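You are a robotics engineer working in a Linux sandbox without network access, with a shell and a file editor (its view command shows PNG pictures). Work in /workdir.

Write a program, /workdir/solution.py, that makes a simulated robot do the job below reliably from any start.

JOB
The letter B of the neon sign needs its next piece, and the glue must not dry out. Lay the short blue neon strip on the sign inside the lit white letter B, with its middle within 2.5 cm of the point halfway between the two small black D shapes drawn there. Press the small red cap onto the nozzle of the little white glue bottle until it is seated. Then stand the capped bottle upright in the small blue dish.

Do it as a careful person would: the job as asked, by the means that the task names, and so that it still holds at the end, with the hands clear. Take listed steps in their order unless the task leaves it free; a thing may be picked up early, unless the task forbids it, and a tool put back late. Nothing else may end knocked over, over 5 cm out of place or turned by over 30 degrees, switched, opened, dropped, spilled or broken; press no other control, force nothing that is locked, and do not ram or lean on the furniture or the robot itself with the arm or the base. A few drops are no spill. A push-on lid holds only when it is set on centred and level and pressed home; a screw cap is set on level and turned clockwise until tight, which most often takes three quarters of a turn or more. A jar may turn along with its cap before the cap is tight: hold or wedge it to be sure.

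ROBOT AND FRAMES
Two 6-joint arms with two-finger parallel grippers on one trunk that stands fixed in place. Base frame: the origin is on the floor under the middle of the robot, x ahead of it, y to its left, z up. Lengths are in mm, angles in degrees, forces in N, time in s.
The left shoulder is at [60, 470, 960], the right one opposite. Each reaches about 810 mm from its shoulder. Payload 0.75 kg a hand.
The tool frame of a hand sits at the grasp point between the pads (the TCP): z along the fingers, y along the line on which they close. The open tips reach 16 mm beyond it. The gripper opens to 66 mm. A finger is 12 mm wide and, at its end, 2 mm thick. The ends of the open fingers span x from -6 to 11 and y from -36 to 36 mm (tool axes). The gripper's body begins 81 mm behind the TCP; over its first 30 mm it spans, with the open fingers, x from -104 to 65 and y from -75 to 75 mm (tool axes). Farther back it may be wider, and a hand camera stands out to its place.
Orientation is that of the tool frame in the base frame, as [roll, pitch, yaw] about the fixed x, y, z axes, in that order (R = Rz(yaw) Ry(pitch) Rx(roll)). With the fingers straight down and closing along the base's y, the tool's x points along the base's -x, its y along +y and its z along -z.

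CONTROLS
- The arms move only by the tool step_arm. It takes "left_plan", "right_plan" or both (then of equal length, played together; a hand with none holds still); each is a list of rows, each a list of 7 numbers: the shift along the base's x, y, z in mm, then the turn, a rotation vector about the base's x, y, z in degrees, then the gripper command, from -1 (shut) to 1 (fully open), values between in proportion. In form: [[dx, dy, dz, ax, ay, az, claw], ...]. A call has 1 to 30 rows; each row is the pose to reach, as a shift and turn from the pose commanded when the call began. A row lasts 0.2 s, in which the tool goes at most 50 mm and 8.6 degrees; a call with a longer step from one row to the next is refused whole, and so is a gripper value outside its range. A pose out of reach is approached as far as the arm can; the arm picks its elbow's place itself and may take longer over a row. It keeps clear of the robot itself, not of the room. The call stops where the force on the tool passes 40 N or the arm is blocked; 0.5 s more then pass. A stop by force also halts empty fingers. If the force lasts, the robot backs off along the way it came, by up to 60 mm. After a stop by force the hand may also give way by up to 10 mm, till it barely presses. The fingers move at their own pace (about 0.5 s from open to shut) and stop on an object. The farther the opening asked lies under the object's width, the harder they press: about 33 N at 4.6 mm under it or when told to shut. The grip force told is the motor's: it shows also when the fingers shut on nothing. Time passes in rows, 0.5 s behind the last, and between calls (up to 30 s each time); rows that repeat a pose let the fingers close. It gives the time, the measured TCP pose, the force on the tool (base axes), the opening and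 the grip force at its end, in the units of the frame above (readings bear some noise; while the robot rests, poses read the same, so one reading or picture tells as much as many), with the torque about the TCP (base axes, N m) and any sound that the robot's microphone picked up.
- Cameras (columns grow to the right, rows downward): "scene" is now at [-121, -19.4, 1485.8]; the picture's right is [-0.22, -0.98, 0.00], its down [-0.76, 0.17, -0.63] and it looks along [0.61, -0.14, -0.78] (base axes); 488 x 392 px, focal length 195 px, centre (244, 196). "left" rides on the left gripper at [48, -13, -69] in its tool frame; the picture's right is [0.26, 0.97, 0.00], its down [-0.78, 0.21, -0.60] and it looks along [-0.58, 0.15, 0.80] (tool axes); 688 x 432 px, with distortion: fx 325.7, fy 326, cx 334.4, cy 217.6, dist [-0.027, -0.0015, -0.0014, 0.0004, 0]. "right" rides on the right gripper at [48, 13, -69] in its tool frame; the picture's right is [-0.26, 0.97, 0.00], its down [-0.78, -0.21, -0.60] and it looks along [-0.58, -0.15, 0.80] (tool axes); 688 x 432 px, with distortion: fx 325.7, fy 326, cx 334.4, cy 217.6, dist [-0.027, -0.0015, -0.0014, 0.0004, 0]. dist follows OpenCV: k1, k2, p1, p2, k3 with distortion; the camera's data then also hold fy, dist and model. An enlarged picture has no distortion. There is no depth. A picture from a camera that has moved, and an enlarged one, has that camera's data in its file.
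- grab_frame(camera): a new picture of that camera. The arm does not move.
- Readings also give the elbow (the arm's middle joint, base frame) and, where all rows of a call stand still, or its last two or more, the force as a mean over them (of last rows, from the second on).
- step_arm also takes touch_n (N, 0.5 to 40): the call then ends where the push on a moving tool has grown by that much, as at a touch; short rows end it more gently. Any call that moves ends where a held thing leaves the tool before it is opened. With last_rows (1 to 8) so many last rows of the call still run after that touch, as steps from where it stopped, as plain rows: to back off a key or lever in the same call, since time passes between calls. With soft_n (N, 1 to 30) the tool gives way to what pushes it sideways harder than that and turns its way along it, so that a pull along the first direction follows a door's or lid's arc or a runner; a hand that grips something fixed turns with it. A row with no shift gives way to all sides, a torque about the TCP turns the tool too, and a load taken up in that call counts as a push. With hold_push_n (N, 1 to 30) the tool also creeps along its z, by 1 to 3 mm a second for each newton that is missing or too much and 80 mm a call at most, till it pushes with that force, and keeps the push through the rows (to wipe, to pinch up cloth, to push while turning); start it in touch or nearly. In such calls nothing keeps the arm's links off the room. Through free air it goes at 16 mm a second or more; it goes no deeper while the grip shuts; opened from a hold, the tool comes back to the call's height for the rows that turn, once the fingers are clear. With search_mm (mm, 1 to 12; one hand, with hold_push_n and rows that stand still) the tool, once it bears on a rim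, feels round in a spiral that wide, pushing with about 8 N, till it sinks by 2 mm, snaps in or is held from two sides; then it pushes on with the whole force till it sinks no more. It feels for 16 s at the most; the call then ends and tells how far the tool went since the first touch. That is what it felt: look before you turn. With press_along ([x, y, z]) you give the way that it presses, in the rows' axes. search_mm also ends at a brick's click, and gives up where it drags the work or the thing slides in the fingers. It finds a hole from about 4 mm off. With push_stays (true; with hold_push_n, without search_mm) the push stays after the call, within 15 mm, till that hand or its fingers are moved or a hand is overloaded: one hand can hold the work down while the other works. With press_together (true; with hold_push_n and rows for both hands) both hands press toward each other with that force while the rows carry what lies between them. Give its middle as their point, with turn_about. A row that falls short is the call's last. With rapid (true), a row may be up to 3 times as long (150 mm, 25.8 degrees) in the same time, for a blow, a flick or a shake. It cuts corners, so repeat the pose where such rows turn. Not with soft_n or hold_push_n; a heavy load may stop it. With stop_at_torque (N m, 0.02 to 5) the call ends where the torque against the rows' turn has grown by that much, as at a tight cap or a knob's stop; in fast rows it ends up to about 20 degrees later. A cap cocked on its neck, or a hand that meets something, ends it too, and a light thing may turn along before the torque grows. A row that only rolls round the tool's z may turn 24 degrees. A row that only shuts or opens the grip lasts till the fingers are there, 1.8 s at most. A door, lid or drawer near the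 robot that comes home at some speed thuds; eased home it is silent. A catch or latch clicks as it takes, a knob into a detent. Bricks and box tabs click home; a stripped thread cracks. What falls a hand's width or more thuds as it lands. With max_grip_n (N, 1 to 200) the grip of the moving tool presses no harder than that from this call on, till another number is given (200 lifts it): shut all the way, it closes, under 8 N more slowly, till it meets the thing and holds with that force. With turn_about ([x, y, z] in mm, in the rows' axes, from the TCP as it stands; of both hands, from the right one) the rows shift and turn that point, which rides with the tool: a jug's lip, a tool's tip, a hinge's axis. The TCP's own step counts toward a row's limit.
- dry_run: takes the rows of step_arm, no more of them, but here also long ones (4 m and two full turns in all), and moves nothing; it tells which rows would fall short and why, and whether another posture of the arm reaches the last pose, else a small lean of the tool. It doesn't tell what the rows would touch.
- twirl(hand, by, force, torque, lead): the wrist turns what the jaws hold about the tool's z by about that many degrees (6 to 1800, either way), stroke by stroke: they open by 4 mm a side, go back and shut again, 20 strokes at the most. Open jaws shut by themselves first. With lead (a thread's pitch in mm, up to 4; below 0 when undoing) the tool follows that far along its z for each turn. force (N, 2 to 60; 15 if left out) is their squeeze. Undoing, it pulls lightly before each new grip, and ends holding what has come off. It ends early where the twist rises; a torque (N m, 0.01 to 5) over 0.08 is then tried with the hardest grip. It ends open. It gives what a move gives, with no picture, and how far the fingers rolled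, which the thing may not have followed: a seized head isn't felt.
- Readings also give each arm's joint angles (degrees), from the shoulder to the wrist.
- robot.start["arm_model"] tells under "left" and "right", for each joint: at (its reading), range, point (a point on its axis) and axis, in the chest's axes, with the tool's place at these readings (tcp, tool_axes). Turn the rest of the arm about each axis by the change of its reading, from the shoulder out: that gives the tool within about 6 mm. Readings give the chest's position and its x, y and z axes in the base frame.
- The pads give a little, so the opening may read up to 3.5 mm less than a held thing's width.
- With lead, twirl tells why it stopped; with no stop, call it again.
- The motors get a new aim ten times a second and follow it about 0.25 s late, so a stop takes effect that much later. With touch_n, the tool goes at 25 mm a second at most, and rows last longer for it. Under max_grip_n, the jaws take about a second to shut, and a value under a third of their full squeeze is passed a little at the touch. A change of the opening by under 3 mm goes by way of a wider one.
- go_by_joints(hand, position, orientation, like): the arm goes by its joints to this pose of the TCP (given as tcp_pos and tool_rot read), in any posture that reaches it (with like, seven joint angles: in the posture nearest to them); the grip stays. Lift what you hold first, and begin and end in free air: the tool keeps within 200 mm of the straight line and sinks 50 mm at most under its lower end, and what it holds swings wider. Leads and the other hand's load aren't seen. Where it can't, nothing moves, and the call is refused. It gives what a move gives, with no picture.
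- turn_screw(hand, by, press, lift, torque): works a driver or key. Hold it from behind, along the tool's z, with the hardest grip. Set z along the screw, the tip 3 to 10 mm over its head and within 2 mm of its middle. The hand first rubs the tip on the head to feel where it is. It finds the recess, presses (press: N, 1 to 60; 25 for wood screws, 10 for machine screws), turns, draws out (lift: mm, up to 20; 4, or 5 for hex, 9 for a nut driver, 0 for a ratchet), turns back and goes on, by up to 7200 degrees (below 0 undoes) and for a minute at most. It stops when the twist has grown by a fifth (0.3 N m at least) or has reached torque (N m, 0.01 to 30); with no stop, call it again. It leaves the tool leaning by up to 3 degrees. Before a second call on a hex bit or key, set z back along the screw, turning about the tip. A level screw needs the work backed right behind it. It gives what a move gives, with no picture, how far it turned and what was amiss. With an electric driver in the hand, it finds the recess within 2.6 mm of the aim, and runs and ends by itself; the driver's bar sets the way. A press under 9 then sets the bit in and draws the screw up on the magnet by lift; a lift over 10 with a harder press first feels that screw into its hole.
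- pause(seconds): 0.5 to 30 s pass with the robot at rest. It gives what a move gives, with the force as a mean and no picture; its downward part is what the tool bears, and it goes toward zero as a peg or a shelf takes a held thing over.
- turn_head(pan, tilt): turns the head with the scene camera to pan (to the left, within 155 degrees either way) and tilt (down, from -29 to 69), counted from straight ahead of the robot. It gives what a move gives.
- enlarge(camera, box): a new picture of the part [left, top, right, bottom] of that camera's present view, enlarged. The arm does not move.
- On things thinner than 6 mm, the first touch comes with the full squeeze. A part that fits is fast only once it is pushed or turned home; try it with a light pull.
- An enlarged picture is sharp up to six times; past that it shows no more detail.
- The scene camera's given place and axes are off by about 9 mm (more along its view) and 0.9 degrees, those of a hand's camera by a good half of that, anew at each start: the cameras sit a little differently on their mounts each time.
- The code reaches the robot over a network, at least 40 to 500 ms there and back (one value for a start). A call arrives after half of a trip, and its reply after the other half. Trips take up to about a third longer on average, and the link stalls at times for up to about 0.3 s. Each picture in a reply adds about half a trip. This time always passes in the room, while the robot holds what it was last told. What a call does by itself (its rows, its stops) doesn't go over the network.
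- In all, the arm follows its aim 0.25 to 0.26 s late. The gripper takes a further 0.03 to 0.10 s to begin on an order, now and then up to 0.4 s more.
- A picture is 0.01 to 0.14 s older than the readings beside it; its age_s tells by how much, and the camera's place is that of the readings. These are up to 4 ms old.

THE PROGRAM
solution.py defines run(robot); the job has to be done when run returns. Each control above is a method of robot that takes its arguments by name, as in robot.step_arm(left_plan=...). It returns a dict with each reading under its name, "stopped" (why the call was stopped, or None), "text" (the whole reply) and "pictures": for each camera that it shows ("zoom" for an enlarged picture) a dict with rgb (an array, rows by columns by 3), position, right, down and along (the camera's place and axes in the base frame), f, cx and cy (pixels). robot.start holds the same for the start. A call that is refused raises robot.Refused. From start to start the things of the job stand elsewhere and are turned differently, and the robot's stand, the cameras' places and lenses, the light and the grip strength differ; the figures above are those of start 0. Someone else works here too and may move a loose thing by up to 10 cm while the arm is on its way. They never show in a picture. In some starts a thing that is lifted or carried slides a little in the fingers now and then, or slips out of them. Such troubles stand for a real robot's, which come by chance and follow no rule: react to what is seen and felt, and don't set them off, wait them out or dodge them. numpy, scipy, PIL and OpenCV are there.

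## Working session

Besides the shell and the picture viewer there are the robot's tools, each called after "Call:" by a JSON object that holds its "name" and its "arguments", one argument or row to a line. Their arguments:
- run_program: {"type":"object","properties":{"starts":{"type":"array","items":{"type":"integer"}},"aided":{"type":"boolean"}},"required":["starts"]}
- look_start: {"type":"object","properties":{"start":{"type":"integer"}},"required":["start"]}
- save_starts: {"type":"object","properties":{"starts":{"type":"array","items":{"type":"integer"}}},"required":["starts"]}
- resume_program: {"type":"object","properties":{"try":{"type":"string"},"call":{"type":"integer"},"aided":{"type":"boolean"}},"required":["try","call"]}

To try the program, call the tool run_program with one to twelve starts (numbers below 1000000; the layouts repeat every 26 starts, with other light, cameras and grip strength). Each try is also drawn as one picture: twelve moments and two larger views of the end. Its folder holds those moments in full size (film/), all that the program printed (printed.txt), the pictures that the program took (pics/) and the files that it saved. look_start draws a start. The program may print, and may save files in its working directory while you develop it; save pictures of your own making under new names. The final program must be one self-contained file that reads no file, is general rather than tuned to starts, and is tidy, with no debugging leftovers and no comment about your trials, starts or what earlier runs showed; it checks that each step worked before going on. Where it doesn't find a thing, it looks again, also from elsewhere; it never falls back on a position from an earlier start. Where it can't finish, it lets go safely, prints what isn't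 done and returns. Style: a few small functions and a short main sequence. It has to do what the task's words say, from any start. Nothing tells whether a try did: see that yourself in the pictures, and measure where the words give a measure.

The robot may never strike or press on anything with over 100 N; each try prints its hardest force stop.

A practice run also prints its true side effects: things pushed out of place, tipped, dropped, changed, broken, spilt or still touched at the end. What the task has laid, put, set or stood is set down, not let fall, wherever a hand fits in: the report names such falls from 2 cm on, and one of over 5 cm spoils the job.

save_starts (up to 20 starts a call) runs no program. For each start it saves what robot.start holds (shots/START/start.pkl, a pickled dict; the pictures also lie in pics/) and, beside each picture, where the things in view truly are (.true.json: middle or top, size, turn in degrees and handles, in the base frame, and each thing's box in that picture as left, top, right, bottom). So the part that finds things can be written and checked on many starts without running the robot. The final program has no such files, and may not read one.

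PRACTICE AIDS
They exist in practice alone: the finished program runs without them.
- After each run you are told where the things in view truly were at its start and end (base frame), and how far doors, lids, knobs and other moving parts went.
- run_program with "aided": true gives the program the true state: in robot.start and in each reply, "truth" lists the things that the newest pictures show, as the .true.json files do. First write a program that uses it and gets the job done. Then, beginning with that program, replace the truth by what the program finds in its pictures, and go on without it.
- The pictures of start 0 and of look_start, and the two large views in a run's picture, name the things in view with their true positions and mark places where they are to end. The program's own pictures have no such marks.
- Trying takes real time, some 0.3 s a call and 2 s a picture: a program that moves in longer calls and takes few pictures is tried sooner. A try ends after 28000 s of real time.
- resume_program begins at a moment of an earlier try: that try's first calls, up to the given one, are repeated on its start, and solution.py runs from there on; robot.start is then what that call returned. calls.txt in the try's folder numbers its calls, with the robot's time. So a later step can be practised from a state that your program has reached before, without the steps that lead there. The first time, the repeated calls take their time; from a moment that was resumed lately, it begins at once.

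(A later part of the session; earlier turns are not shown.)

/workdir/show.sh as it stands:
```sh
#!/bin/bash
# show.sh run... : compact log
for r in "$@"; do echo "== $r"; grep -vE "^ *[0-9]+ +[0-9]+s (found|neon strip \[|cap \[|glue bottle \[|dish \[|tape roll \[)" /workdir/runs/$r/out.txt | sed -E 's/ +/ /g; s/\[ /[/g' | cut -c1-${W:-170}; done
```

Call:
{"name": "run_program", "arguments": {
  "starts": [52,53,54,55,56,57],
  "aided": true
}}

```text
start 52: the program ran to its end; ended at 357 s after 163 calls; force stops 0; side effects: none; picture: runs/021_start52/film.png
truly, at the start (base frame, mm): blue neon piece middle [578.0, -20.0, 860.0], turned 0.0 degrees; neon sign middle [578.0, -426.0, 857.0], turned -90.0 degrees; glue bottle middle [432.0, 52.0, 890.0], turned 13.0 degrees; dish for end caps top [388.0, 183.0, 854.0], turned 82.0 degrees; glue cap middle [380.0, -60.0, 866.0], turned -90.0 degrees; nearly used up roll of clear tape middle [572.0, 78.0, 873.0], turned -90.0 degrees; short jack lead middle [579.0, 166.0, 852.0]; iron cord middle [617.0, 140.0, 888.0]; tube of solder wire middle [500.0, 370.0, 857.0], turned -4.0 degrees; silicone end cap middle [350.0, -393.0, 857.0], turned -120.0 degrees; power jack with screw terminals middle [612.0, 171.0, 856.0], turned 160.0 degrees; orange side pliers middle [655.0, 222.0, 855.0], turned 11.0 degrees; yellow and black pliers middle [622.0, -171.0, 859.0], turned -67.0 degrees; moving handle of the orange side pliers middle [643.0, 242.0, 855.0], turned to 0.0 degrees (shut 0.0, open 32.0); moving handle of the yellow and black pliers middle [637.0, -158.0, 859.0], turned to -0.0 degrees (shut 0.0, open 32.0); cap of the black marker middle [538.0, 507.0, 986.0], turned -152.0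 degrees
truly, at the end (base frame, mm): blue neon piece middle [513.0, -110.0, 860.0], turned 16.0 degrees; neon sign middle [578.0, -426.0, 857.0], turned -90.0 degrees; glue bottle middle [432.0, 52.0, 890.0], turned 13.0 degrees; dish for end caps top [388.0, 183.0, 854.0], turned 82.0 degrees; silicone end cap middle [350.0, -393.0, 857.0], turned -120.0 degrees; grinding wheel middle [373.0, 545.0, 915.0], turned to 0.0 degrees (shut 0.0, open 360.0); neon flex end middle [360.0, -526.0, 865.0]; tube of solder wire middle [500.0, 370.0, 857.0], turned -4.0 degrees; longer bendable neon piece middle [534.0, -382.0, 860.0], turned -96.0 degrees; segment middle [533.0, -394.0, 860.0], turned to 0.0 degrees (shut -60.0, open 60.0); segment middle [532.0, -404.0, 860.0], turned to 0.0 degrees (shut -60.0, open 60.0); segment middle [531.0, -415.0, 860.0], turned to 0.0 degrees (shut -60.0, open 60.0); glue cap middle [407.0, -36.0, 862.0], turned -39.0 degrees; white pen cup top [568.0, 488.0, 854.0], turned -90.0 degrees
truly, parts that move: moving handle of the orange side pliers turns from 0 (shut) to 32 (open) degrees: 0 at the start, 0 to 0 on the way, 0 at the end; moving handle of the yellow and black pliers turns from 0 (shut) to 32 (open) degrees: -0 at the start, -0 to -0 on the way, -0 at the end; grinding wheel turns from 0 (shut) to 360 (open) degrees: 0 at the start, 0 to 0 on the way, 0 at the end; soldering station switch turns from -12 (shut) to 12 (open) degrees: 12 at the start, 12 to 12 on the way, 12 at the end; temperature dial turns from 0 (shut) to 270 (open) degrees: 180 at the start, 180 to 180 on the way, 180 at the end; segment turns from -60 (shut) to 60 (open) degrees: 0 at the start, 0 to 0 on the way, 0 at the end; segment turns from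 -60 (shut) to 60 (open) degrees: 0 at the start, 0 to 0 on the way, 0 at the end; segment turns from -60 (shut) to 60 (open) degrees: 0 at the start, 0 to 0 on the way, 0 at the end
Not done: cap bottle: there is no way to move the cap
Not done: stand bottle: there is no way to move the cap

start 53: the program ran to its end; ended at 501 s after 239 calls; force stops 0; side effects: glue/cap on the floor; picture: runs/021_start53/film.png
truly, at the start (base frame, mm): blue neon piece middle [528.0, 30.0, 860.0], turned 0.0 degrees; neon sign middle [528.0, -376.0, 857.0], turned -90.0 degrees; glue bottle middle [312.0, 112.0, 890.0], turned 177.0 degrees; dish for end caps top [344.0, 243.0, 854.0], turned -2.0 degrees; glue cap middle [330.0, -10.0, 866.0], turned -90.0 degrees; nearly used up roll of clear tape middle [522.0, 128.0, 873.0], turned -90.0 degrees; silicone end cap middle [300.0, -343.0, 857.0], turned -120.0 degrees; yellow and black pliers middle [572.0, -121.0, 859.0], turned -67.0 degrees; yellow bottle top middle [526.0, 148.0, 855.0], turned -90.0 degrees; iron cord middle [567.0, 190.0, 888.0]; short jack lead middle [529.0, 216.0, 852.0]; moving handle of the yellow and black pliers middle [587.0, -108.0, 859.0], turned to -0.0 degrees (shut 0.0, open 32.0); power jack with screw terminals middle [562.0, 221.0, 856.0], turned 160.0 degrees; tube of solder wire middle [450.0, 420.0, 857.0], turned -4.0 degrees; orange side pliers middle [605.0, 272.0, 855.0], turned 11.0 degrees; black side pliers middle [622.0, -193.0, 859.0], turned -93.0 degrees
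truly, at the end (base frame, mm): blue neon piece middle [465.0, -62.0, 860.0], turned -27.0 degrees; neon sign middle [528.0, -376.0, 857.0], turned -90.0 degrees; glue bottle middle [312.0, 112.0, 890.0], turned 177.0 degrees; dish for end caps top [344.0, 243.0, 854.0], turned -2.0 degrees; silicone end cap middle [300.0, -343.0, 857.0], turned -120.0 degrees; neon flex end middle [310.0, -476.0, 865.0]; tube of solder wire middle [450.0, 420.0, 857.0], turned -4.0 degrees; grinding wheel middle [323.0, 595.0, 915.0], turned to 0.0 degrees (shut 0.0, open 360.0); longer bendable neon piece middle [484.0, -332.0, 860.0], turned -96.0 degrees; segment middle [483.0, -344.0, 860.0], turned to 0.0 degrees (shut -60.0, open 60.0); segment middle [482.0, -354.0, 860.0], turned to 0.0 degrees (shut -60.0, open 60.0); segment middle [481.0, -365.0, 860.0], turned to 0.0 degrees (shut -60.0, open 60.0); short jack lead middle [529.0, 216.0, 852.0]; nearly used up roll of clear tape middle [522.0, 128.0, 873.0], turned -90.0 degrees; iron cord middle [567.0, 190.0, 888.0]; yellow bottle top middle [526.0, 148.0, 855.0], turned -90.0 degrees
truly, parts that move: moving handle of the yellow and black pliers turns from 0 (shut) to 32 (open) degrees: -0 at the start, -0 to -0 on the way, -0 at the end; grinding wheel turns from 0 (shut) to 360 (open) degrees: 0 at the start, 0 to 0 on the way, 0 at the end; moving handle of the orange side pliers turns from 0 (shut) to 32 (open) degrees: 0 at the start, 0 to 0 on the way, 0 at the end; soldering station switch turns from -12 (shut) to 12 (open) degrees: 12 at the start, 12 to 12 on the way, 12 at the end; temperature dial turns from 0 (shut) to 270 (open) degrees: 180 at the start, 180 to 180 on the way, 180 at the end; segment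 turns from -60 (shut) to 60 (open) degrees: 0 at the start, 0 to 0 on the way, 0 at the end; segment turns from -60 (shut) to 60 (open) degrees: 0 at the start, 0 to 0 on the way, 0 at the end; moving handle of the black side pliers turns from 0 (shut) to 32 (open) degrees: 0 at the start, 0 to 0 on the way, 0 at the end
Not done: cap bottle: the cap cannot be found
Not done: stand bottle: the cap cannot be found

start 54: the program ran to its end; ended at 339 s after 156 calls; force stops 0; side effects: none; picture: runs/021_start54/film.png
truly, at the start (base frame, mm): blue neon piece middle [578.0, -20.0, 860.0], turned 0.0 degrees; neon sign middle [578.0, -426.0, 857.0], turned -90.0 degrees; glue bottle middle [370.0, 59.0, 890.0], turned -30.0 degrees; dish for end caps top [394.0, 266.0, 854.0], turned -60.0 degrees; neon flex coil middle [494.0, -769.0, 888.0], turned -90.0 degrees; neon flex end middle [360.0, -526.0, 865.0]; glue cap middle [380.0, -60.0, 866.0], turned -90.0 degrees; nearly used up roll of clear tape middle [572.0, 78.0, 873.0], turned -90.0 degrees; battery strip tester middle [440.0, -1030.0, 870.0], turned -90.0 degrees; short jack lead middle [579.0, 166.0, 852.0]; iron cord middle [617.0, 140.0, 888.0]; tube of solder wire middle [500.0, 370.0, 857.0], turned -4.0 degrees; power jack with screw terminals middle [612.0, 171.0, 856.0], turned 160.0 degrees
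truly, at the end (base frame, mm): blue neon piece middle [514.0, -108.0, 860.0], turned 14.0 degrees; neon sign middle [578.0, -426.0, 857.0], turned -90.0 degrees; glue bottle middle [370.0, 59.0, 890.0], turned -30.0 degrees; dish for end caps top [394.0, 266.0, 854.0], turned -60.0 degrees; silicone end cap middle [350.0, -393.0, 857.0], turned -120.0 degrees; grinding wheel middle [373.0, 545.0, 915.0], turned to 0.0 degrees (shut 0.0, open 360.0); neon flex end middle [360.0, -526.0, 865.0]; tube of solder wire middle [500.0, 370.0, 857.0], turned -4.0 degrees; glue cap middle [384.0, -48.0, 866.0], turned -88.0 degrees; short jack lead middle [579.0, 166.0, 852.0]
truly, parts that move: grinding wheel turns from 0 (shut) to 360 (open) degrees: 0 at the start, 0 to 0 on the way, 0 at the end; moving handle of the orange side pliers turns from 0 (shut) to 32 (open) degrees: 0 at the start, 0 to 0 on the way, 0 at the end; soldering station switch turns from -12 (shut) to 12 (open) degrees: 12 at the start, 12 to 12 on the way, 12 at the end; temperature dial turns from 0 (shut) to 270 (open) degrees: 180 at the start, 180 to 180 on the way, 180 at the end; moving handle of the yellow and black pliers turns from 0 (shut) to 32 (open) degrees: -0 at the start, -0 to -0 on the way, -0 at the end; segment turns from -60 (shut) to 60 (open) degrees: 0 at the start, 0 to 0 on the way, 0 at the end; segment turns from -60 (shut) to 60 (open) degrees: 0 at the start, 0 to 0 on the way, 0 at the end; moving handle of the black side pliers turns from 0 (shut) to 32 (open) degrees: 0 at the start, 0 to 0 on the way, 0 at the end
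Not done: cap bottle: there is no way to move the cap
Not done: stand bottle: there is no way to move the cap

start 55: the program ran to its end; ended at 717 s after 358 calls; force stops 0; side effects: none; picture: runs/021_start55/film.png
truly, at the start (base frame, mm): blue neon piece middle [528.0, 30.0, 860.0], turned 0.0 degrees; neon sign middle [528.0, -376.0, 857.0], turned -90.0 degrees; glue bottle middle [350.0, 107.0, 890.0], turned -41.0 degrees; dish for end caps top [361.0, 199.0, 854.0], turned -85.0 degrees; glue cap middle [330.0, -10.0, 866.0], turned -90.0 degrees; nearly used up roll of clear tape middle [522.0, 128.0, 873.0], turned -90.0 degrees; yellow bottle top middle [526.0, 148.0, 855.0], turned -90.0 degrees; short jack lead middle [529.0, 216.0, 852.0]; iron cord middle [567.0, 190.0, 888.0]; silicone end cap middle [300.0, -343.0, 857.0], turned -120.0 degrees; power jack with screw terminals middle [562.0, 221.0, 856.0], turned 160.0 degrees; tube of solder wire middle [450.0, 420.0, 857.0], turned -4.0 degrees; yellow and black pliers middle [572.0, -121.0, 859.0], turned -67.0 degrees; orange side pliers middle [605.0, 272.0, 855.0], turned 11.0 degrees; moving handle of the yellow and black pliers middle [587.0, -108.0, 859.0], turned to -0.0 degrees (shut 0.0, open 32.0); moving handle of the orange side pliers middle [593.0, 292.0, 855.0], turned to 0.0 degrees (shut 0.0, open 32.0)
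truly, at the end (base frame, mm): blue neon piece middle [464.0, -63.0, 860.0], turned -26.0 degrees; neon sign middle [528.0, -376.0, 857.0], turned -90.0 degrees; glue bottle middle [350.0, 107.0, 890.0], turned -41.0 degrees; dish for end caps top [361.0, 199.0, 854.0], turned -85.0 degrees; silicone end cap middle [300.0, -343.0, 857.0], turned -120.0 degrees; neon flex end middle [311.0, -476.0, 865.0]; segment middle [483.0, -344.0, 860.0], turned to 0.0 degrees (shut -60.0, open 60.0); longer bendable neon piece middle [484.0, -332.0, 860.0], turned -96.0 degrees; segment middle [482.0, -354.0, 860.0], turned to 0.0 degrees (shut -60.0, open 60.0); tube of solder wire middle [450.0, 420.0, 857.0], turned -4.0 degrees; grinding wheel middle [323.0, 595.0, 915.0], turned to 0.0 degrees (shut 0.0, open 360.0); short jack lead middle [529.0, 216.0, 852.0]; nearly used up roll of clear tape middle [522.0, 128.0, 873.0], turned -90.0 degrees; iron cord middle [567.0, 190.0, 888.0]; power jack with screw terminals middle [562.0, 221.0, 856.0], turned 160.0 degrees; moving handle of the orange side pliers middle [593.0, 292.0, 855.0], turned to 0.0 degrees (shut 0.0, open 32.0)
truly, parts that move: moving handle of the yellow and black pliers turns from 0 (shut) to 32 (open) degrees: -0 at the start, -0 to -0 on the way, 0 at the end; moving handle of the orange side pliers turns from 0 (shut) to 32 (open) degrees: 0 at the start, 0 to 0 on the way, 0 at the end; grinding wheel turns from 0 (shut) to 360 (open) degrees: 0 at the start, 0 to 0 on the way, 0 at the end; soldering station switch turns from -12 (shut) to 12 (open) degrees: 12 at the start, 12 to 12 on the way, 12 at the end; temperature dial turns from 0 (shut) to 270 (open) degrees: 180 at the start, 180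 to 180 on the way, 180 at the end; moving handle of the black side pliers turns from 0 (shut) to 32 (open) degrees: 0 at the start, 0 to 0 on the way, 0 at the end; segment turns from -60 (shut) to 60 (open) degrees: 0 at the start, 0 to 0 on the way, 0 at the end; segment turns from -60 (shut) to 60 (open) degrees: 0 at the start, 0 to 0 on the way, 0 at the end
Not done: cap bottle: the fingers missed the cap
Not done: stand bottle: the fingers missed the cap

start 56: the program ran to its end; ended at 453 s after 250 calls; force stops 0; side effects: none; picture: runs/021_start56/film.png
truly, at the start (base frame, mm): blue neon piece middle [578.0, -120.0, 860.0], turned 0.0 degrees; neon sign middle [578.0, -526.0, 857.0], turned -90.0 degrees; glue bottle middle [373.0, 20.0, 890.0], turned -58.0 degrees; dish for end caps top [443.0, -16.0, 854.0], turned 91.0 degrees; glue cap middle [380.0, -160.0, 866.0], turned -90.0 degrees; tube of solder wire middle [500.0, 270.0, 857.0], turned -4.0 degrees; nearly used up roll of clear tape middle [572.0, -22.0, 873.0], turned -90.0 degrees; short jack lead middle [579.0, 66.0, 852.0]; silicone end cap middle [350.0, -493.0, 857.0], turned -120.0 degrees; iron cord middle [617.0, 40.0, 888.0]; yellow and black pliers middle [622.0, -271.0, 859.0], turned -67.0 degrees; power jack with screw terminals middle [612.0, 71.0, 856.0], turned 160.0 degrees; moving handle of the yellow and black pliers middle [637.0, -258.0, 859.0], turned to -0.0 degrees (shut 0.0, open 32.0); grinding wheel middle [373.0, 445.0, 915.0], turned to 0.0 degrees (shut 0.0, open 360.0); cap of the black marker middle [538.0, 407.0, 986.0], turned -152.0 degrees; orange side pliers middle [655.0, 122.0, 855.0], turned 11.0 degrees
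truly, at the end (base frame, mm): blue neon piece middle [515.0, -210.0, 860.0], turned 8.0 degrees; neon sign middle [578.0, -526.0, 857.0], turned -90.0 degrees; glue bottle middle [442.0, -15.0, 894.0], turned -50.0 degrees; dish for end caps top [443.0, -16.0, 854.0], turned 91.0 degrees; grinding wheel middle [373.0, 445.0, 915.0], turned to 0.0 degrees (shut 0.0, open 360.0); silicone end cap middle [351.0, -493.0, 857.0], turned -120.0 degrees; cap of the black marker middle [538.0, 407.0, 986.0], turned -152.0 degrees; cap of the white paint marker middle [547.0, 426.0, 1006.0], turned -155.0 degrees; tube of solder wire middle [500.0, 270.0, 857.0], turned -4.0 degrees; cap of the green capped pen middle [588.0, 423.0, 1000.0], turned -169.0 degrees; white pen cup top [568.0, 388.0, 854.0], turned -90.0 degrees; glue cap middle [442.0, -15.0, 921.0], turned -63.0 degrees; neon flex end middle [361.0, -626.0, 865.0]; green capped pen middle [591.0, 412.0, 932.0], turned -169.0 degrees; longer bendable neon piece middle [534.0, -482.0, 860.0], turned -96.0 degrees; yellow and black pliers middle [622.0, -271.0, 859.0], turned -67.0 degrees
truly, parts that move: moving handle of the yellow and black pliers turns from 0 (shut) to 32 (open) degrees: -0 at the start, -0 to -0 on the way, -0 at the end; grinding wheel turns from 0 (shut) to 360 (open) degrees: 0 at the start, 0 to 0 on the way, 0 at the end; moving handle of the orange side pliers turns from 0 (shut) to 32 (open) degrees: 0 at the start, 0 to 0 on the way, 0 at the end; temperature dial turns from 0 (shut) to 270 (open) degrees: 180 at the start, 180 to 180 on the way, 180 at the end; soldering station switch turns from -12 (shut) to 12 (open) degrees: 12 at the start, 12 to 12 on the way, 12 at the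 end; moving handle of the black side pliers turns from 0 (shut) to 32 (open) degrees: 0 at the start, 0 to 0 on the way, 0 at the end; moving handle of the long nose pliers turns from 0 (shut) to 32 (open) degrees: 0 at the start, 0 to 0 on the way, 0 at the end; segment turns from -60 (shut) to 60 (open) degrees: 0 at the start, 0 to 0 on the way, 0 at the end

start 57: the program ran to its end; ended at 591 s after 323 calls; force stops 0; side effects: none; picture: runs/021_start57/film.png
truly, at the start (base frame, mm): neon sign middle [578.0, -326.0, 857.0], turned -90.0 degrees; glue bottle middle [408.0, 184.0, 890.0], turned -49.0 degrees; dish for end caps top [409.0, 277.0, 854.0], turned -18.0 degrees; neon flex coil middle [494.0, -669.0, 888.0], turned -90.0 degrees; neon flex end middle [360.0, -426.0, 865.0]; nearly used up roll of clear tape middle [572.0, 178.0, 873.0], turned -90.0 degrees; glue cap middle [380.0, 40.0, 866.0], turned -90.0 degrees; short jack lead middle [579.0, 266.0, 852.0]; iron cord middle [617.0, 240.0, 888.0]; tube of solder wire middle [500.0, 470.0, 857.0], turned -4.0 degrees; battery strip tester middle [440.0, -930.0, 870.0], turned -90.0 degrees; power jack with screw terminals middle [612.0, 271.0, 856.0], turned 160.0 degrees; tester switch middle [459.0, -970.0, 882.0], turned to -12.0 degrees (shut -12.0, open 12.0); orange side pliers middle [655.0, 322.0, 855.0], turned 11.0 degrees; moving handle of the orange side pliers middle [643.0, 342.0, 855.0], turned to 0.0 degrees (shut 0.0, open 32.0); cap of the black marker middle [538.0, 607.0, 986.0], turned -152.0 degrees
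truly, at the end (base frame, mm): blue neon piece middle [514.0, -11.0, 860.0], turned -19.0 degrees; neon sign middle [578.0, -326.0, 857.0], turned -90.0 degrees; glue bottle middle [411.0, 304.0, 894.0], turned -43.0 degrees; dish for end caps top [414.0, 304.0, 854.0], turned -22.0 degrees; glue cap middle [411.0, 304.0, 921.0], turned -54.0 degrees; silicone end cap middle [350.0, -293.0, 857.0], turned -120.0 degrees; neon flex end middle [360.0, -426.0, 865.0]; segment middle [531.0, -315.0, 860.0], turned to 0.0 degrees (shut -60.0, open 60.0); segment middle [532.0, -304.0, 860.0], turned to 0.0 degrees (shut -60.0, open 60.0); segment middle [533.0, -294.0, 860.0], turned to -0.0 degrees (shut -60.0, open 60.0); longer bendable neon piece middle [534.0, -282.0, 860.0], turned -96.0 degrees; grinding wheel middle [373.0, 645.0, 915.0], turned to 0.0 degrees (shut 0.0, open 360.0); short jack lead middle [579.0, 266.0, 852.0]; nearly used up roll of clear tape middle [572.0, 178.0, 873.0], turned -90.0 degrees
truly, parts that move: tester switch turns from -12 (shut) to 12 (open) degrees: -12 at the start, -12 to -12 on the way, -12 at the end; moving handle of the orange side pliers turns from 0 (shut) to 32 (open) degrees: 0 at the start, 0 to 0 on the way, 0 at the end; grinding wheel turns from 0 (shut) to 360 (open) degrees: 0 at the start, 0 to 0 on the way, 0 at the end; moving handle of the yellow and black pliers turns from 0 (shut) to 32 (open) degrees: -0 at the start, -0 to -0 on the way, 0 at the end; segment turns from -60 (shut) to 60 (open) degrees: 0 at the start, 0 to 0 on the way, 0 at the end; segment turns from -60 (shut) to 60 (open) degrees: 0 at the start, 0 to 0 on the way, 0 at the end; segment turns from -60 (shut) to 60 (open) degrees: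 0 at the start, 0 to 0 on the way, -0 at the end; segment turns from -60 (shut) to 60 (open) degrees: 0 at the start, 0 to 0 on the way, 0 at the end
```

```bash
cd /workdir; grep -HE "RESULT|SETBACK|TROUBLE|STOPPED|FORCE|thud|Error|INJECT" runs/021_start*/out.txt | cut -c6-150
```

```text
021_start52/out.txt:INJECT drop neon strip [577.95 -24.37 875.83]
021_start52/out.txt:   FORCE 58 [21.2, 25.2, -2.4]
021_start52/out.txt: 59  132s SETBACK the neon strip slipped out of the fingers
021_start52/out.txt: 86  184s SETBACK the fingers missed the neon strip
021_start52/out.txt:INJECT drop cap [382.67 -65.25 900.07]
021_start52/out.txt:141  280s SETBACK the cap slipped out of the fingers
021_start52/out.txt:155  311s SETBACK there is no way to move the cap
021_start52/out.txt:155  311s SETBACK there is no way to move the cap
021_start52/out.txt:155  311s SETBACK there is no way to move the cap
021_start52/out.txt:155  311s SETBACK there is no way to move the cap
021_start52/out.txt:155  311s SETBACK there is no way to move the cap
021_start52/out.txt:155  311s SETBACK there is no way to move the cap
021_start52/out.txt:155  311s SETBACK there is no way to move the cap
021_start52/out.txt:155  311s SETBACK there is no way to move the cap
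021_start52/out.txt:155  311s SETBACK there is no way to move the cap
021_start52/out.txt:RESULT strip [ 0. -7.  3.] tilt 0 cap [-25. -88. -28.] bottle [  44. -131.   36.]
021_start53/out.txt:INJECT drop neon strip [531.83  30.55 878.61]
021_start53/out.txt: 62  146s SETBACK the neon strip slipped out of the fingers
021_start53/out.txt:INJECT drop cap [312.45 109.29 953.13]
021_start53/out.txt:   SOUND 140 heard thud
021_start53/out.txt:   SOUND 141 heard thud
021_start53/out.txt:141  299s SETBACK the cap slipped out of the fingers
021_start53/out.txt:232  484s TROUBLE the cap cannot be found
021_start53/out.txt:RESULT strip [ 2. -9.  3.] tilt 0 cap [-1. -1. 81.] bottle [ -32. -131.   36.]
021_start54/out.txt:INJECT drop neon strip [579.77 -17.8  873.4 ]
021_start54/out.txt: 60  134s SETBACK the neon strip slipped out of the fingers
021_start54/out.txt:INJECT drop cap [383.82 -52.15 943.66]
021_start54/out.txt:135  266s SETBACK the cap slipped out of the fingers
021_start54/out.txt:149  296s SETBACK there is no way to move the cap
021_start54/out.txt:149  296s SETBACK there is no way to move the cap
021_start54/out.txt:149  296s SETBACK there is no way to move the cap
021_start54/out.txt:149  296s SETBACK there is no way to move the cap
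021_start54/out.txt:149  296s SETBACK there is no way to move the cap
021_start54/out.txt:149  296s SETBACK there is no way to move the cap
021_start54/out.txt:149  296s SETBACK there is no way to move the cap
021_start54/out.txt:149  296s SETBACK there is no way to move the cap
021_start54/out.txt:149  296s SETBACK there is no way to move the cap
021_start54/out.txt:RESULT strip [ 1. -5.  3.] tilt 0 cap [  14. -107.  -24.] bottle [ -24. -207.   36.]
021_start55/out.txt:INJECT drop neon strip [527.89  33.51 862.14]
021_start55/out.txt:INJECT drop cap [346.51  51.8  952.65]
021_start55/out.txt:   SOUND 138 heard thud
021_start55/out.txt:139  283s SETBACK the cap slipped out of the fingers
021_start55/out.txt:176  357s SETBACK the fingers missed the cap
021_start55/out.txt:198  400s SETBACK the fingers missed the cap
021_start55/out.txt:220  443s SETBACK the fingers missed the cap
021_start55/out.txt:242  486s SETBACK the fingers missed the cap
021_start55/out.txt:264  528s SETBACK the fingers missed the cap
021_start55/out.txt:286  571s SETBACK the fingers missed the cap
021_start55/out.txt:308  614s SETBACK the fingers missed the cap
021_start55/out.txt:329  656s SETBACK the fingers missed the cap
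021_start55/out.txt:350  698s SETBACK the fingers missed the cap
021_start55/out.txt:RESULT strip [  1. -10.   3.] tilt 0 cap [ 32. -30. -24.] bottle [-11. -92.  36.]
021_start56/out.txt:INJECT drop neon strip [ 529.4  -198.17  889.29]
021_start56/out.txt: 66  139s SETBACK the neon strip slipped out of the fingers
021_start56/out.txt:INJECT drop cap [ 388.14 -129.77  951.18]
021_start56/out.txt:   SOUND 136 heard thud
021_start56/out.txt:137  260s SETBACK the cap slipped out of the fingers
021_start56/out.txt:INJECT drop glue bottle [374.8   18.15 859.45]
021_start56/out.txt:RESULT strip [ 2. -7.  3.] tilt 0 cap [ 0.  0. 27.] bottle [-1.  1. 40.]
021_start57/out.txt:INJECT drop neon strip [538.91   9.83 888.04]
021_start57/out.txt: 64  138s SETBACK the neon strip slipped out of the fingers
021_start57/out.txt:INJECT drop cap [397.93  65.11 948.38]
021_start57/out.txt:   SOUND 143 heard thud
021_start57/out.txt:144  278s SETBACK the cap slipped out of the fingers
021_start57/out.txt:INJECT drop glue bottle [415.89 201.62 884.15]
021_start57/out.txt:255  473s SETBACK the glue bottle slid in the fingers
021_start57/out.txt:RESULT strip [ 1. -8.  3.] tilt 0 cap [ 0.  0. 27.] bottle [-3.  0. 40.]
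```

```bash
cd /workdir && for p in "52 141 156" "54 135 150" "55 139 180" "56 137 200" "57 144 290"; do set -- $p; echo "== $1"; awk -v a=$2 -v b=$3 '$1>=a && $1<=b' runs/021_start$1/out.txt | grep -vE "no way|press|SOUND|miss \[" | sed -E 's/ +/ /g; s/\[ /[/g' | cut -c1-175 | uniq | head -${N:-26}; done; W=150 ./show.sh 021_start52 | awk '$1>=59 && $1<=90'
```

```text
== 52
141 280s SETBACK the cap slipped out of the fingers
150 302s cap [407.65 -40.88] [402.72 -45.9 850.78] 1.0 0.24 4
150 302s cap [407.65 -40.88] [395.04 -51.99 863.05] -0.14 0.71 4
150 302s cap [407.65 -40.88] [416.83 -32.44 863.33] -0.14 0.42 4
155 311s measure cap right [394.72 -52.75 863.61] shift [-0.32 -0.75 0.56 -0. -0. 3.98] [0.87 0.89] vs true [-1.2 -5. -0.7] tilt 97/98
== 54
135 266s SETBACK the cap slipped out of the fingers
143 281s cap [388.57 -54.89] [383.76 -52.06 848.13] 1.0 0.66 3
143 281s cap [388.57 -54.89] [400.37 -62.85 861. ] -0.14 0.56 3
143 281s cap [388.57 -54.89] [376.36 -47.39 858.82] -0.14 0.69 3
143 281s cap [331.12 -173.08] [322.09 -183.79 856.98] -0.14 0.03 3
143 281s cap [331.12 -173.08] [342.55 -171.31 848.1 ] -0.14 0.05 3
149 296s measure cap right [375.65 -49.62 856.55] shift [-0.71 -2.23 -2.27 0. -0. 43.65] [0.78 0.07] vs true [7.5 1.6 -11.7] tilt 0/98
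== 55
139 283s SETBACK the cap slipped out of the fingers
147 300s cap [385.65 79.55] [384.67 80.09 853.12] 1.0 0.43 3
147 300s cap [288.45 -113.65] [270.73 -129.82 855.18] -0.14 0.01 4
147 300s cap [288.45 -113.65] [293.99 -107.32 859.9 ] -0.14 0.03 4
147 300s cap [393.15 75.2 ] [384.6 80.1 853.34] 1.0 0.42 3
147 300s cap [283.5 -106. ] [270.07 -128.81 855.98] -0.14 0.02 4
147 300s cap [283.5 -106. ] [292.39 -107.46 857.39] -0.14 0.09 4
154 313s measure cap left [384.48 81.1 853.51] shift [-0.19 1.02 0.39 0. 0. 2.55] [0.65 0.62] vs true [-0.5 2.1 3.8] tilt 180/0
154 313s move cap right cost 1.62 pitch 33.0 33.0 slack 67.33 56.7 [56. 43. 66. 18. 41. -32.] [64. 41. 61. -2. 45. 4.]
160 328s measure glue bottle right [350.09 108.67 849.13] shift [0.33 -0.62 -1.02 0. 0. 4.26] [0.55 0.52] vs true [0.1 1.7 -0.9] tilt 0/0
166 341s measure cap right [384.38 80.9 851.8 ] shift [-0.11 -0.21 -1.71 0. 0. 3.15] [0.6 0.63] vs true [-0.6 1.9 2.1] tilt 180/0
166 341s move cap right cost 1.66 pitch 33.0 33.0 slack 65.37 57.39 [55. 44. 65. 20. 43. -37.] [63. 41. 61. 2. 45. -3.]
170 347s confirm cap shift [0.01 0.02 -0.01] 0.59 1.0 vs true [-0.6 1.9 2.1] tilt 180/0
174 354s down [0.09 1.2 -1.53]
175 356s gripped [0.08 0.91 -1.83 0.36 0.12 0.03] 14.8 21.9
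176 357s SETBACK the fingers missed the cap
176 357s move cap right cost 1.66 pitch 33.0 33.0 slack 65.35 57.39 [55. 44. 65. 20. 43. -37.] [63. 41. 61. 2. 45. -3.]
== 56
137 260s SETBACK the cap slipped out of the fingers
145 276s cap [386.25 -130.75] [387.94 -131.72 849.73] 1.0 0.77 4
145 276s cap [386.25 -130.75] [397.81 -131.65 867.77] -0.14 0.13 4
145 276s cap [386.25 -130.75] [377.63 -131.33 862.37] -0.14 0.43 4
150 285s measure cap right [388.3 -130.75 849.33] shift [0.36 0.97 -0.41 0. 0. 0.65] [0.75 0.89] vs true [1.3 0.3 -0.4] tilt 0/0
150 285s move cap right cost 0.3 pitch 18.0 18.0 slack 184.94 65.53 [46. 20. 103. -2. 39. 4.] [57. 36. 65. -0. 61. 0.]
155 296s measure glue bottle right [374.83 20.09 850.48] shift [0.3 0.38 -0.27 0. 0. 2.31] [0.56 0.69] vs true [1.8 0.1 0.5] tilt 0/0
160 308s measure cap right [388.18 -130.82 849.43] shift [-0.12 -0.07 0.1 0. 0. -0.23] [0.77 0.88] vs true [1.2 0.2 -0.3] tilt 0/0
160 308s move cap right cost 0.3 pitch 18.0 18.0 slack 185.03 65.1 [46. 20. 103. -2. 39. 5.] [57. 36. 65. 1. 61. -3.]
163 314s confirm cap shift [-0.08 0.01 -0.16] 0.89 1.0 vs true [1.1 0.2 -0.4] tilt 0/0
169 323s down [0.53 0.96 2.86]
170 324s gripped [1.27 1.73 3.05 0.72 -1.2 -0.38] 19.5 20.5
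179 335s confirm glue bottle shift [-0.1 0.12 -0.31] 0.72 1.0 vs true [1.7 0.2 0.2] tilt 0/0
180 335s in hand cap [0.9 0.96 0.53 -3.23 -0.08 -0.64] [0.74 0.85 0.86] vs true [1.4 -0.5 -1.2] tilt 2/0 vs true [2.3 1.4 -0.7] tilt 2/4
197 359s measure cap right [374.14 19.97 900.16] shift [0.73 1.11 0.25 0. 0. 0.42] [0.89 0.9 ] vs true [1.1 -0. -0.5] tilt 0/0
197 359s move glue bottle left cost 0.67 pitch 27.0 27.0 slack 136.61 65.63 [56. 27. 90. -4. 36. 8.] [52. 41. 65. -1. 47. 2.]
== 57
144 278s SETBACK the cap slipped out of the fingers
152 294s cap [403.05 62.6 ] [396.89 66.23 850.4 ] 1.0 0.71 3
152 294s cap [403.05 62.6 ] [414.5 56.66 862.8 ] -0.14 0.48 3
152 294s cap [403.05 62.6 ] [389.63 69.9 860.68] -0.14 0.67 3
152 294s cap [396. 66.5] [396.77 66.25 850.23] 1.0 0.72 3
152 294s cap [396. 66.5] [395.15 73.75 861. ] -0.14 0.1 3
157 304s measure cap left [396.63 65.95 849.53] shift [-0.14 -0.3 -0.7 0. 0. 3.61] [0.76 0.87] vs true [7.6 -0.1 -0.2] tilt 0/0
157 304s move cap left cost 0.01 pitch 0.0 0.0 slack 67.13 120.65 [50. 41. 66. -0. 74. -5.] [39. 24. 85. 0. 72. 2.]
162 316s measure glue bottle left [415.68 183.57 850.59] shift [-0.1 0.06 0.2 0. 0. -1.27] [0.59 0.7 ] vs true [7.7 -0.4 0.6] tilt 0/0
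167 328s measure cap left [396.75 65.99 849.42] shift [0.12 0.04 -0.11 0. 0. -0.18] [0.82 0.86] vs true [7.8 -0. -0.3] tilt 0/0
167 328s move cap left cost 0.01 pitch 0.0 0.0 slack 67.1 120.7 [50. 41. 66. 0. 74. 5.] [39. 24. 85. 0. 72. 1.]
170 333s confirm cap shift [-0.1 0.11 -0.39] 0.85 0.98 vs true [7.6 0.1 -0.7] tilt 0/0
176 342s down [0.96 -0.16 5.28]
182 352s down [0.75 -1.33 7.48]
188 360s down [0.27 -0.1 5.4 ]
189 362s gripped [0.69 0.81 5.3 -0.41 -0.31 0.46] 18.6 19.8
197 372s confirm glue bottle shift [-0.25 0.26 -0.33] 0.72 1.0 vs true [7.4 -0.2 0.3] tilt 0/0
198 372s in hand cap [1.75 -1.65 -6.72 2.15 7. -0.09] [0.78 0.83 0.83] vs true [8.1 0.7 -1.4] tilt 2/1 vs true [11.9 -1.6 -8.3] tilt 2/7
217 400s measure cap left [413.18 184.15 905.77] shift [-1.21 0.4 7.98 0. 0. -0.51] [0.83 0.85] vs true [8.2 0.1 -0.9] tilt 3/0
221 411s measure glue bottle left [413.46 184.01 854.83] shift [0.28 -0.14 4.57 0. 0. -0.8 ] [0.56 0.69] vs true [6.5 0. 4.8] tilt 0/0
223 414s confirm glue bottle shift [0. 0. -0.01] 0.71 1.0 vs true [6.5 0. 4.8] tilt 0/0
233 430s move glue bottle left cost 0.0 pitch 0.0 0.0 slack 131.28 178.8 [39. 25. 88. 0. 67. 0.] [28. 17. 102. 0. 62. -2.]
238 441s measure dish left [415.96 277.1 851.05] shift [-0.38 0.09 0.64 0. 0. -0.19] [0.81 0.78] vs true [7. 0.1 1. ] tilt None/0
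242 452s measure glue bottle left [413.75 184.13 849.92] shift [0.29 0.12 -4.9 0. 0. 1.14] [0.6 0.67] vs true [7.8 0.1 -0.1] tilt 0/0
242 452s move glue bottle left cost 0.0 pitch 0.0 0.0 slack 132.43 178.97 [39. 26. 88. 0. 66. 1.] [28. 17. 102. 0. 62. -2.]
245 456s confirm glue bottle shift [-0.08 0.2 0. ] 0.77 0.99 vs true [7.7 0.3 -0.1] tilt 0/0
 59 132s SETBACK the neon strip slipped out of the fingers
 73 158s measure neon strip right [579.27 -30.45 855.35] shift [-2.25 0.36 -0.55 0. 0. 0.14] [0.06 0.64] vs true [-0.7 -7.4 -0.6] tilt 45/0
 73 158s move neon strip right cost 5.78 pitch 39.0 39.0 slack 37.64 143.58 [46. 52. 52. -27. 45. 45.] [45. 31. 92. -41. 29. 62.]
 73 158s move neon strip right cost 5.78 pitch 39.0 39.0 slack 37.64 143.58 [46. 52. 52. -27. 45. 45.] [45. 31. 92. -41. 29. 62.]
 77 168s measure neon strip right [579.46 -30.54 855.86] shift [0.19 -0.09 0.51 0. 0. 0.13] [0.07 0.66] vs true [-0.5 -7.5 -0.1] tilt 45/0
 77 168s move neon strip right cost 5.76 pitch 39.0 39.0 slack 37.67 143.58 [46. 52. 52. -27. 45. 45.] [45. 31. 92. -41. 29. 62.]
 80 175s confirm neon strip shift [-0.04 -0.2 0.03] 0.2 0.88 vs true [-0.6 -7.7 -0.1] tilt 45/0
 84 181s down [0.46 0.94 -0.42]
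 85 183s gripped [-1.81 4.58 -1.29 0.72 -0.22 0.54] 13.7 13.2
 86 184s SETBACK the fingers missed the neon strip
 86 184s strip miss [67.92 83.88 1.89]
 86 184s move neon strip right cost 5.68 pitch 39.0 39.0 slack 38.31 143.58 [46. 52. 52. -27. 45. 45.] [45. 31. 92. -41. 29. 62.]
 86 184s move neon strip right cost 5.68 pitch 39.0 39.0 slack 38.31 143.58 [46. 52. 52. -27. 45. 45.] [45. 31. 92. -41. 29. 62.]
```

```bash
cd /workdir && ls && ls runs | tail -20 && wc -l src/*.py && cat dev.sh mk.sh show.sh
```

```text
__pycache__
an.py
boxfit.py
caltest.py
capt.py
colplot.py
colstat.py
dev.sh
errmodel.py
gauge.py
lag.py
lag2.py
lagfit.py
lib0.py
mk.sh
off.py
pics
plane.py
plane2.py
plane3.py
runs
sfm.py
shots
show.sh
solution.py
src
src_v1
start0
t.py
tab.py
tfind.py
tl.py
tplan.py
v
019_start13
019_start14
019_start16
019_start8
020_start17
020_start19
020_start23
020_start24
020_start25
020_start31
020_start37
020_start44
020_start46
020_start48
021_start52
021_start53
021_start54
021_start55
021_start56
021_start57
  136 src/a_geom.py
  195 src/b_arm.py
   81 src/c_cal.py
  206 src/d_see.py
   85 src/dev.py
  147 src/e_plan.py
  240 src/f_shop.py
  152 src/g_job.py
   23 src/x1.py
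   62 src/x2.py
    8 src/x3.py
    1 src/x4.py
   19 src/x5.py
 1355 total
#!/bin/bash
cd /workdir; ./mk.sh a_geom.py b_arm.py c_cal.py d_see.py e_plan.py f_shop.py g_job.py "$@" dev.py
#!/bin/bash
# mk.sh parts... -> solution.py
cd /workdir/src; cat "$@" > ../solution.py; python3 -m py_compile ../solution.py
#!/bin/bash
# show.sh run... : compact log
for r in "$@"; do echo "== $r"; grep -vE "^ *[0-9]+ +[0-9]+s (found|neon strip \[|cap \[|glue bottle \[|dish \[|tape roll \[)" /workdir/runs/$r/out.txt | sed -E 's/ +/ /g; s/\[ /[/g' | cut -c1-${W:-170}; done
```

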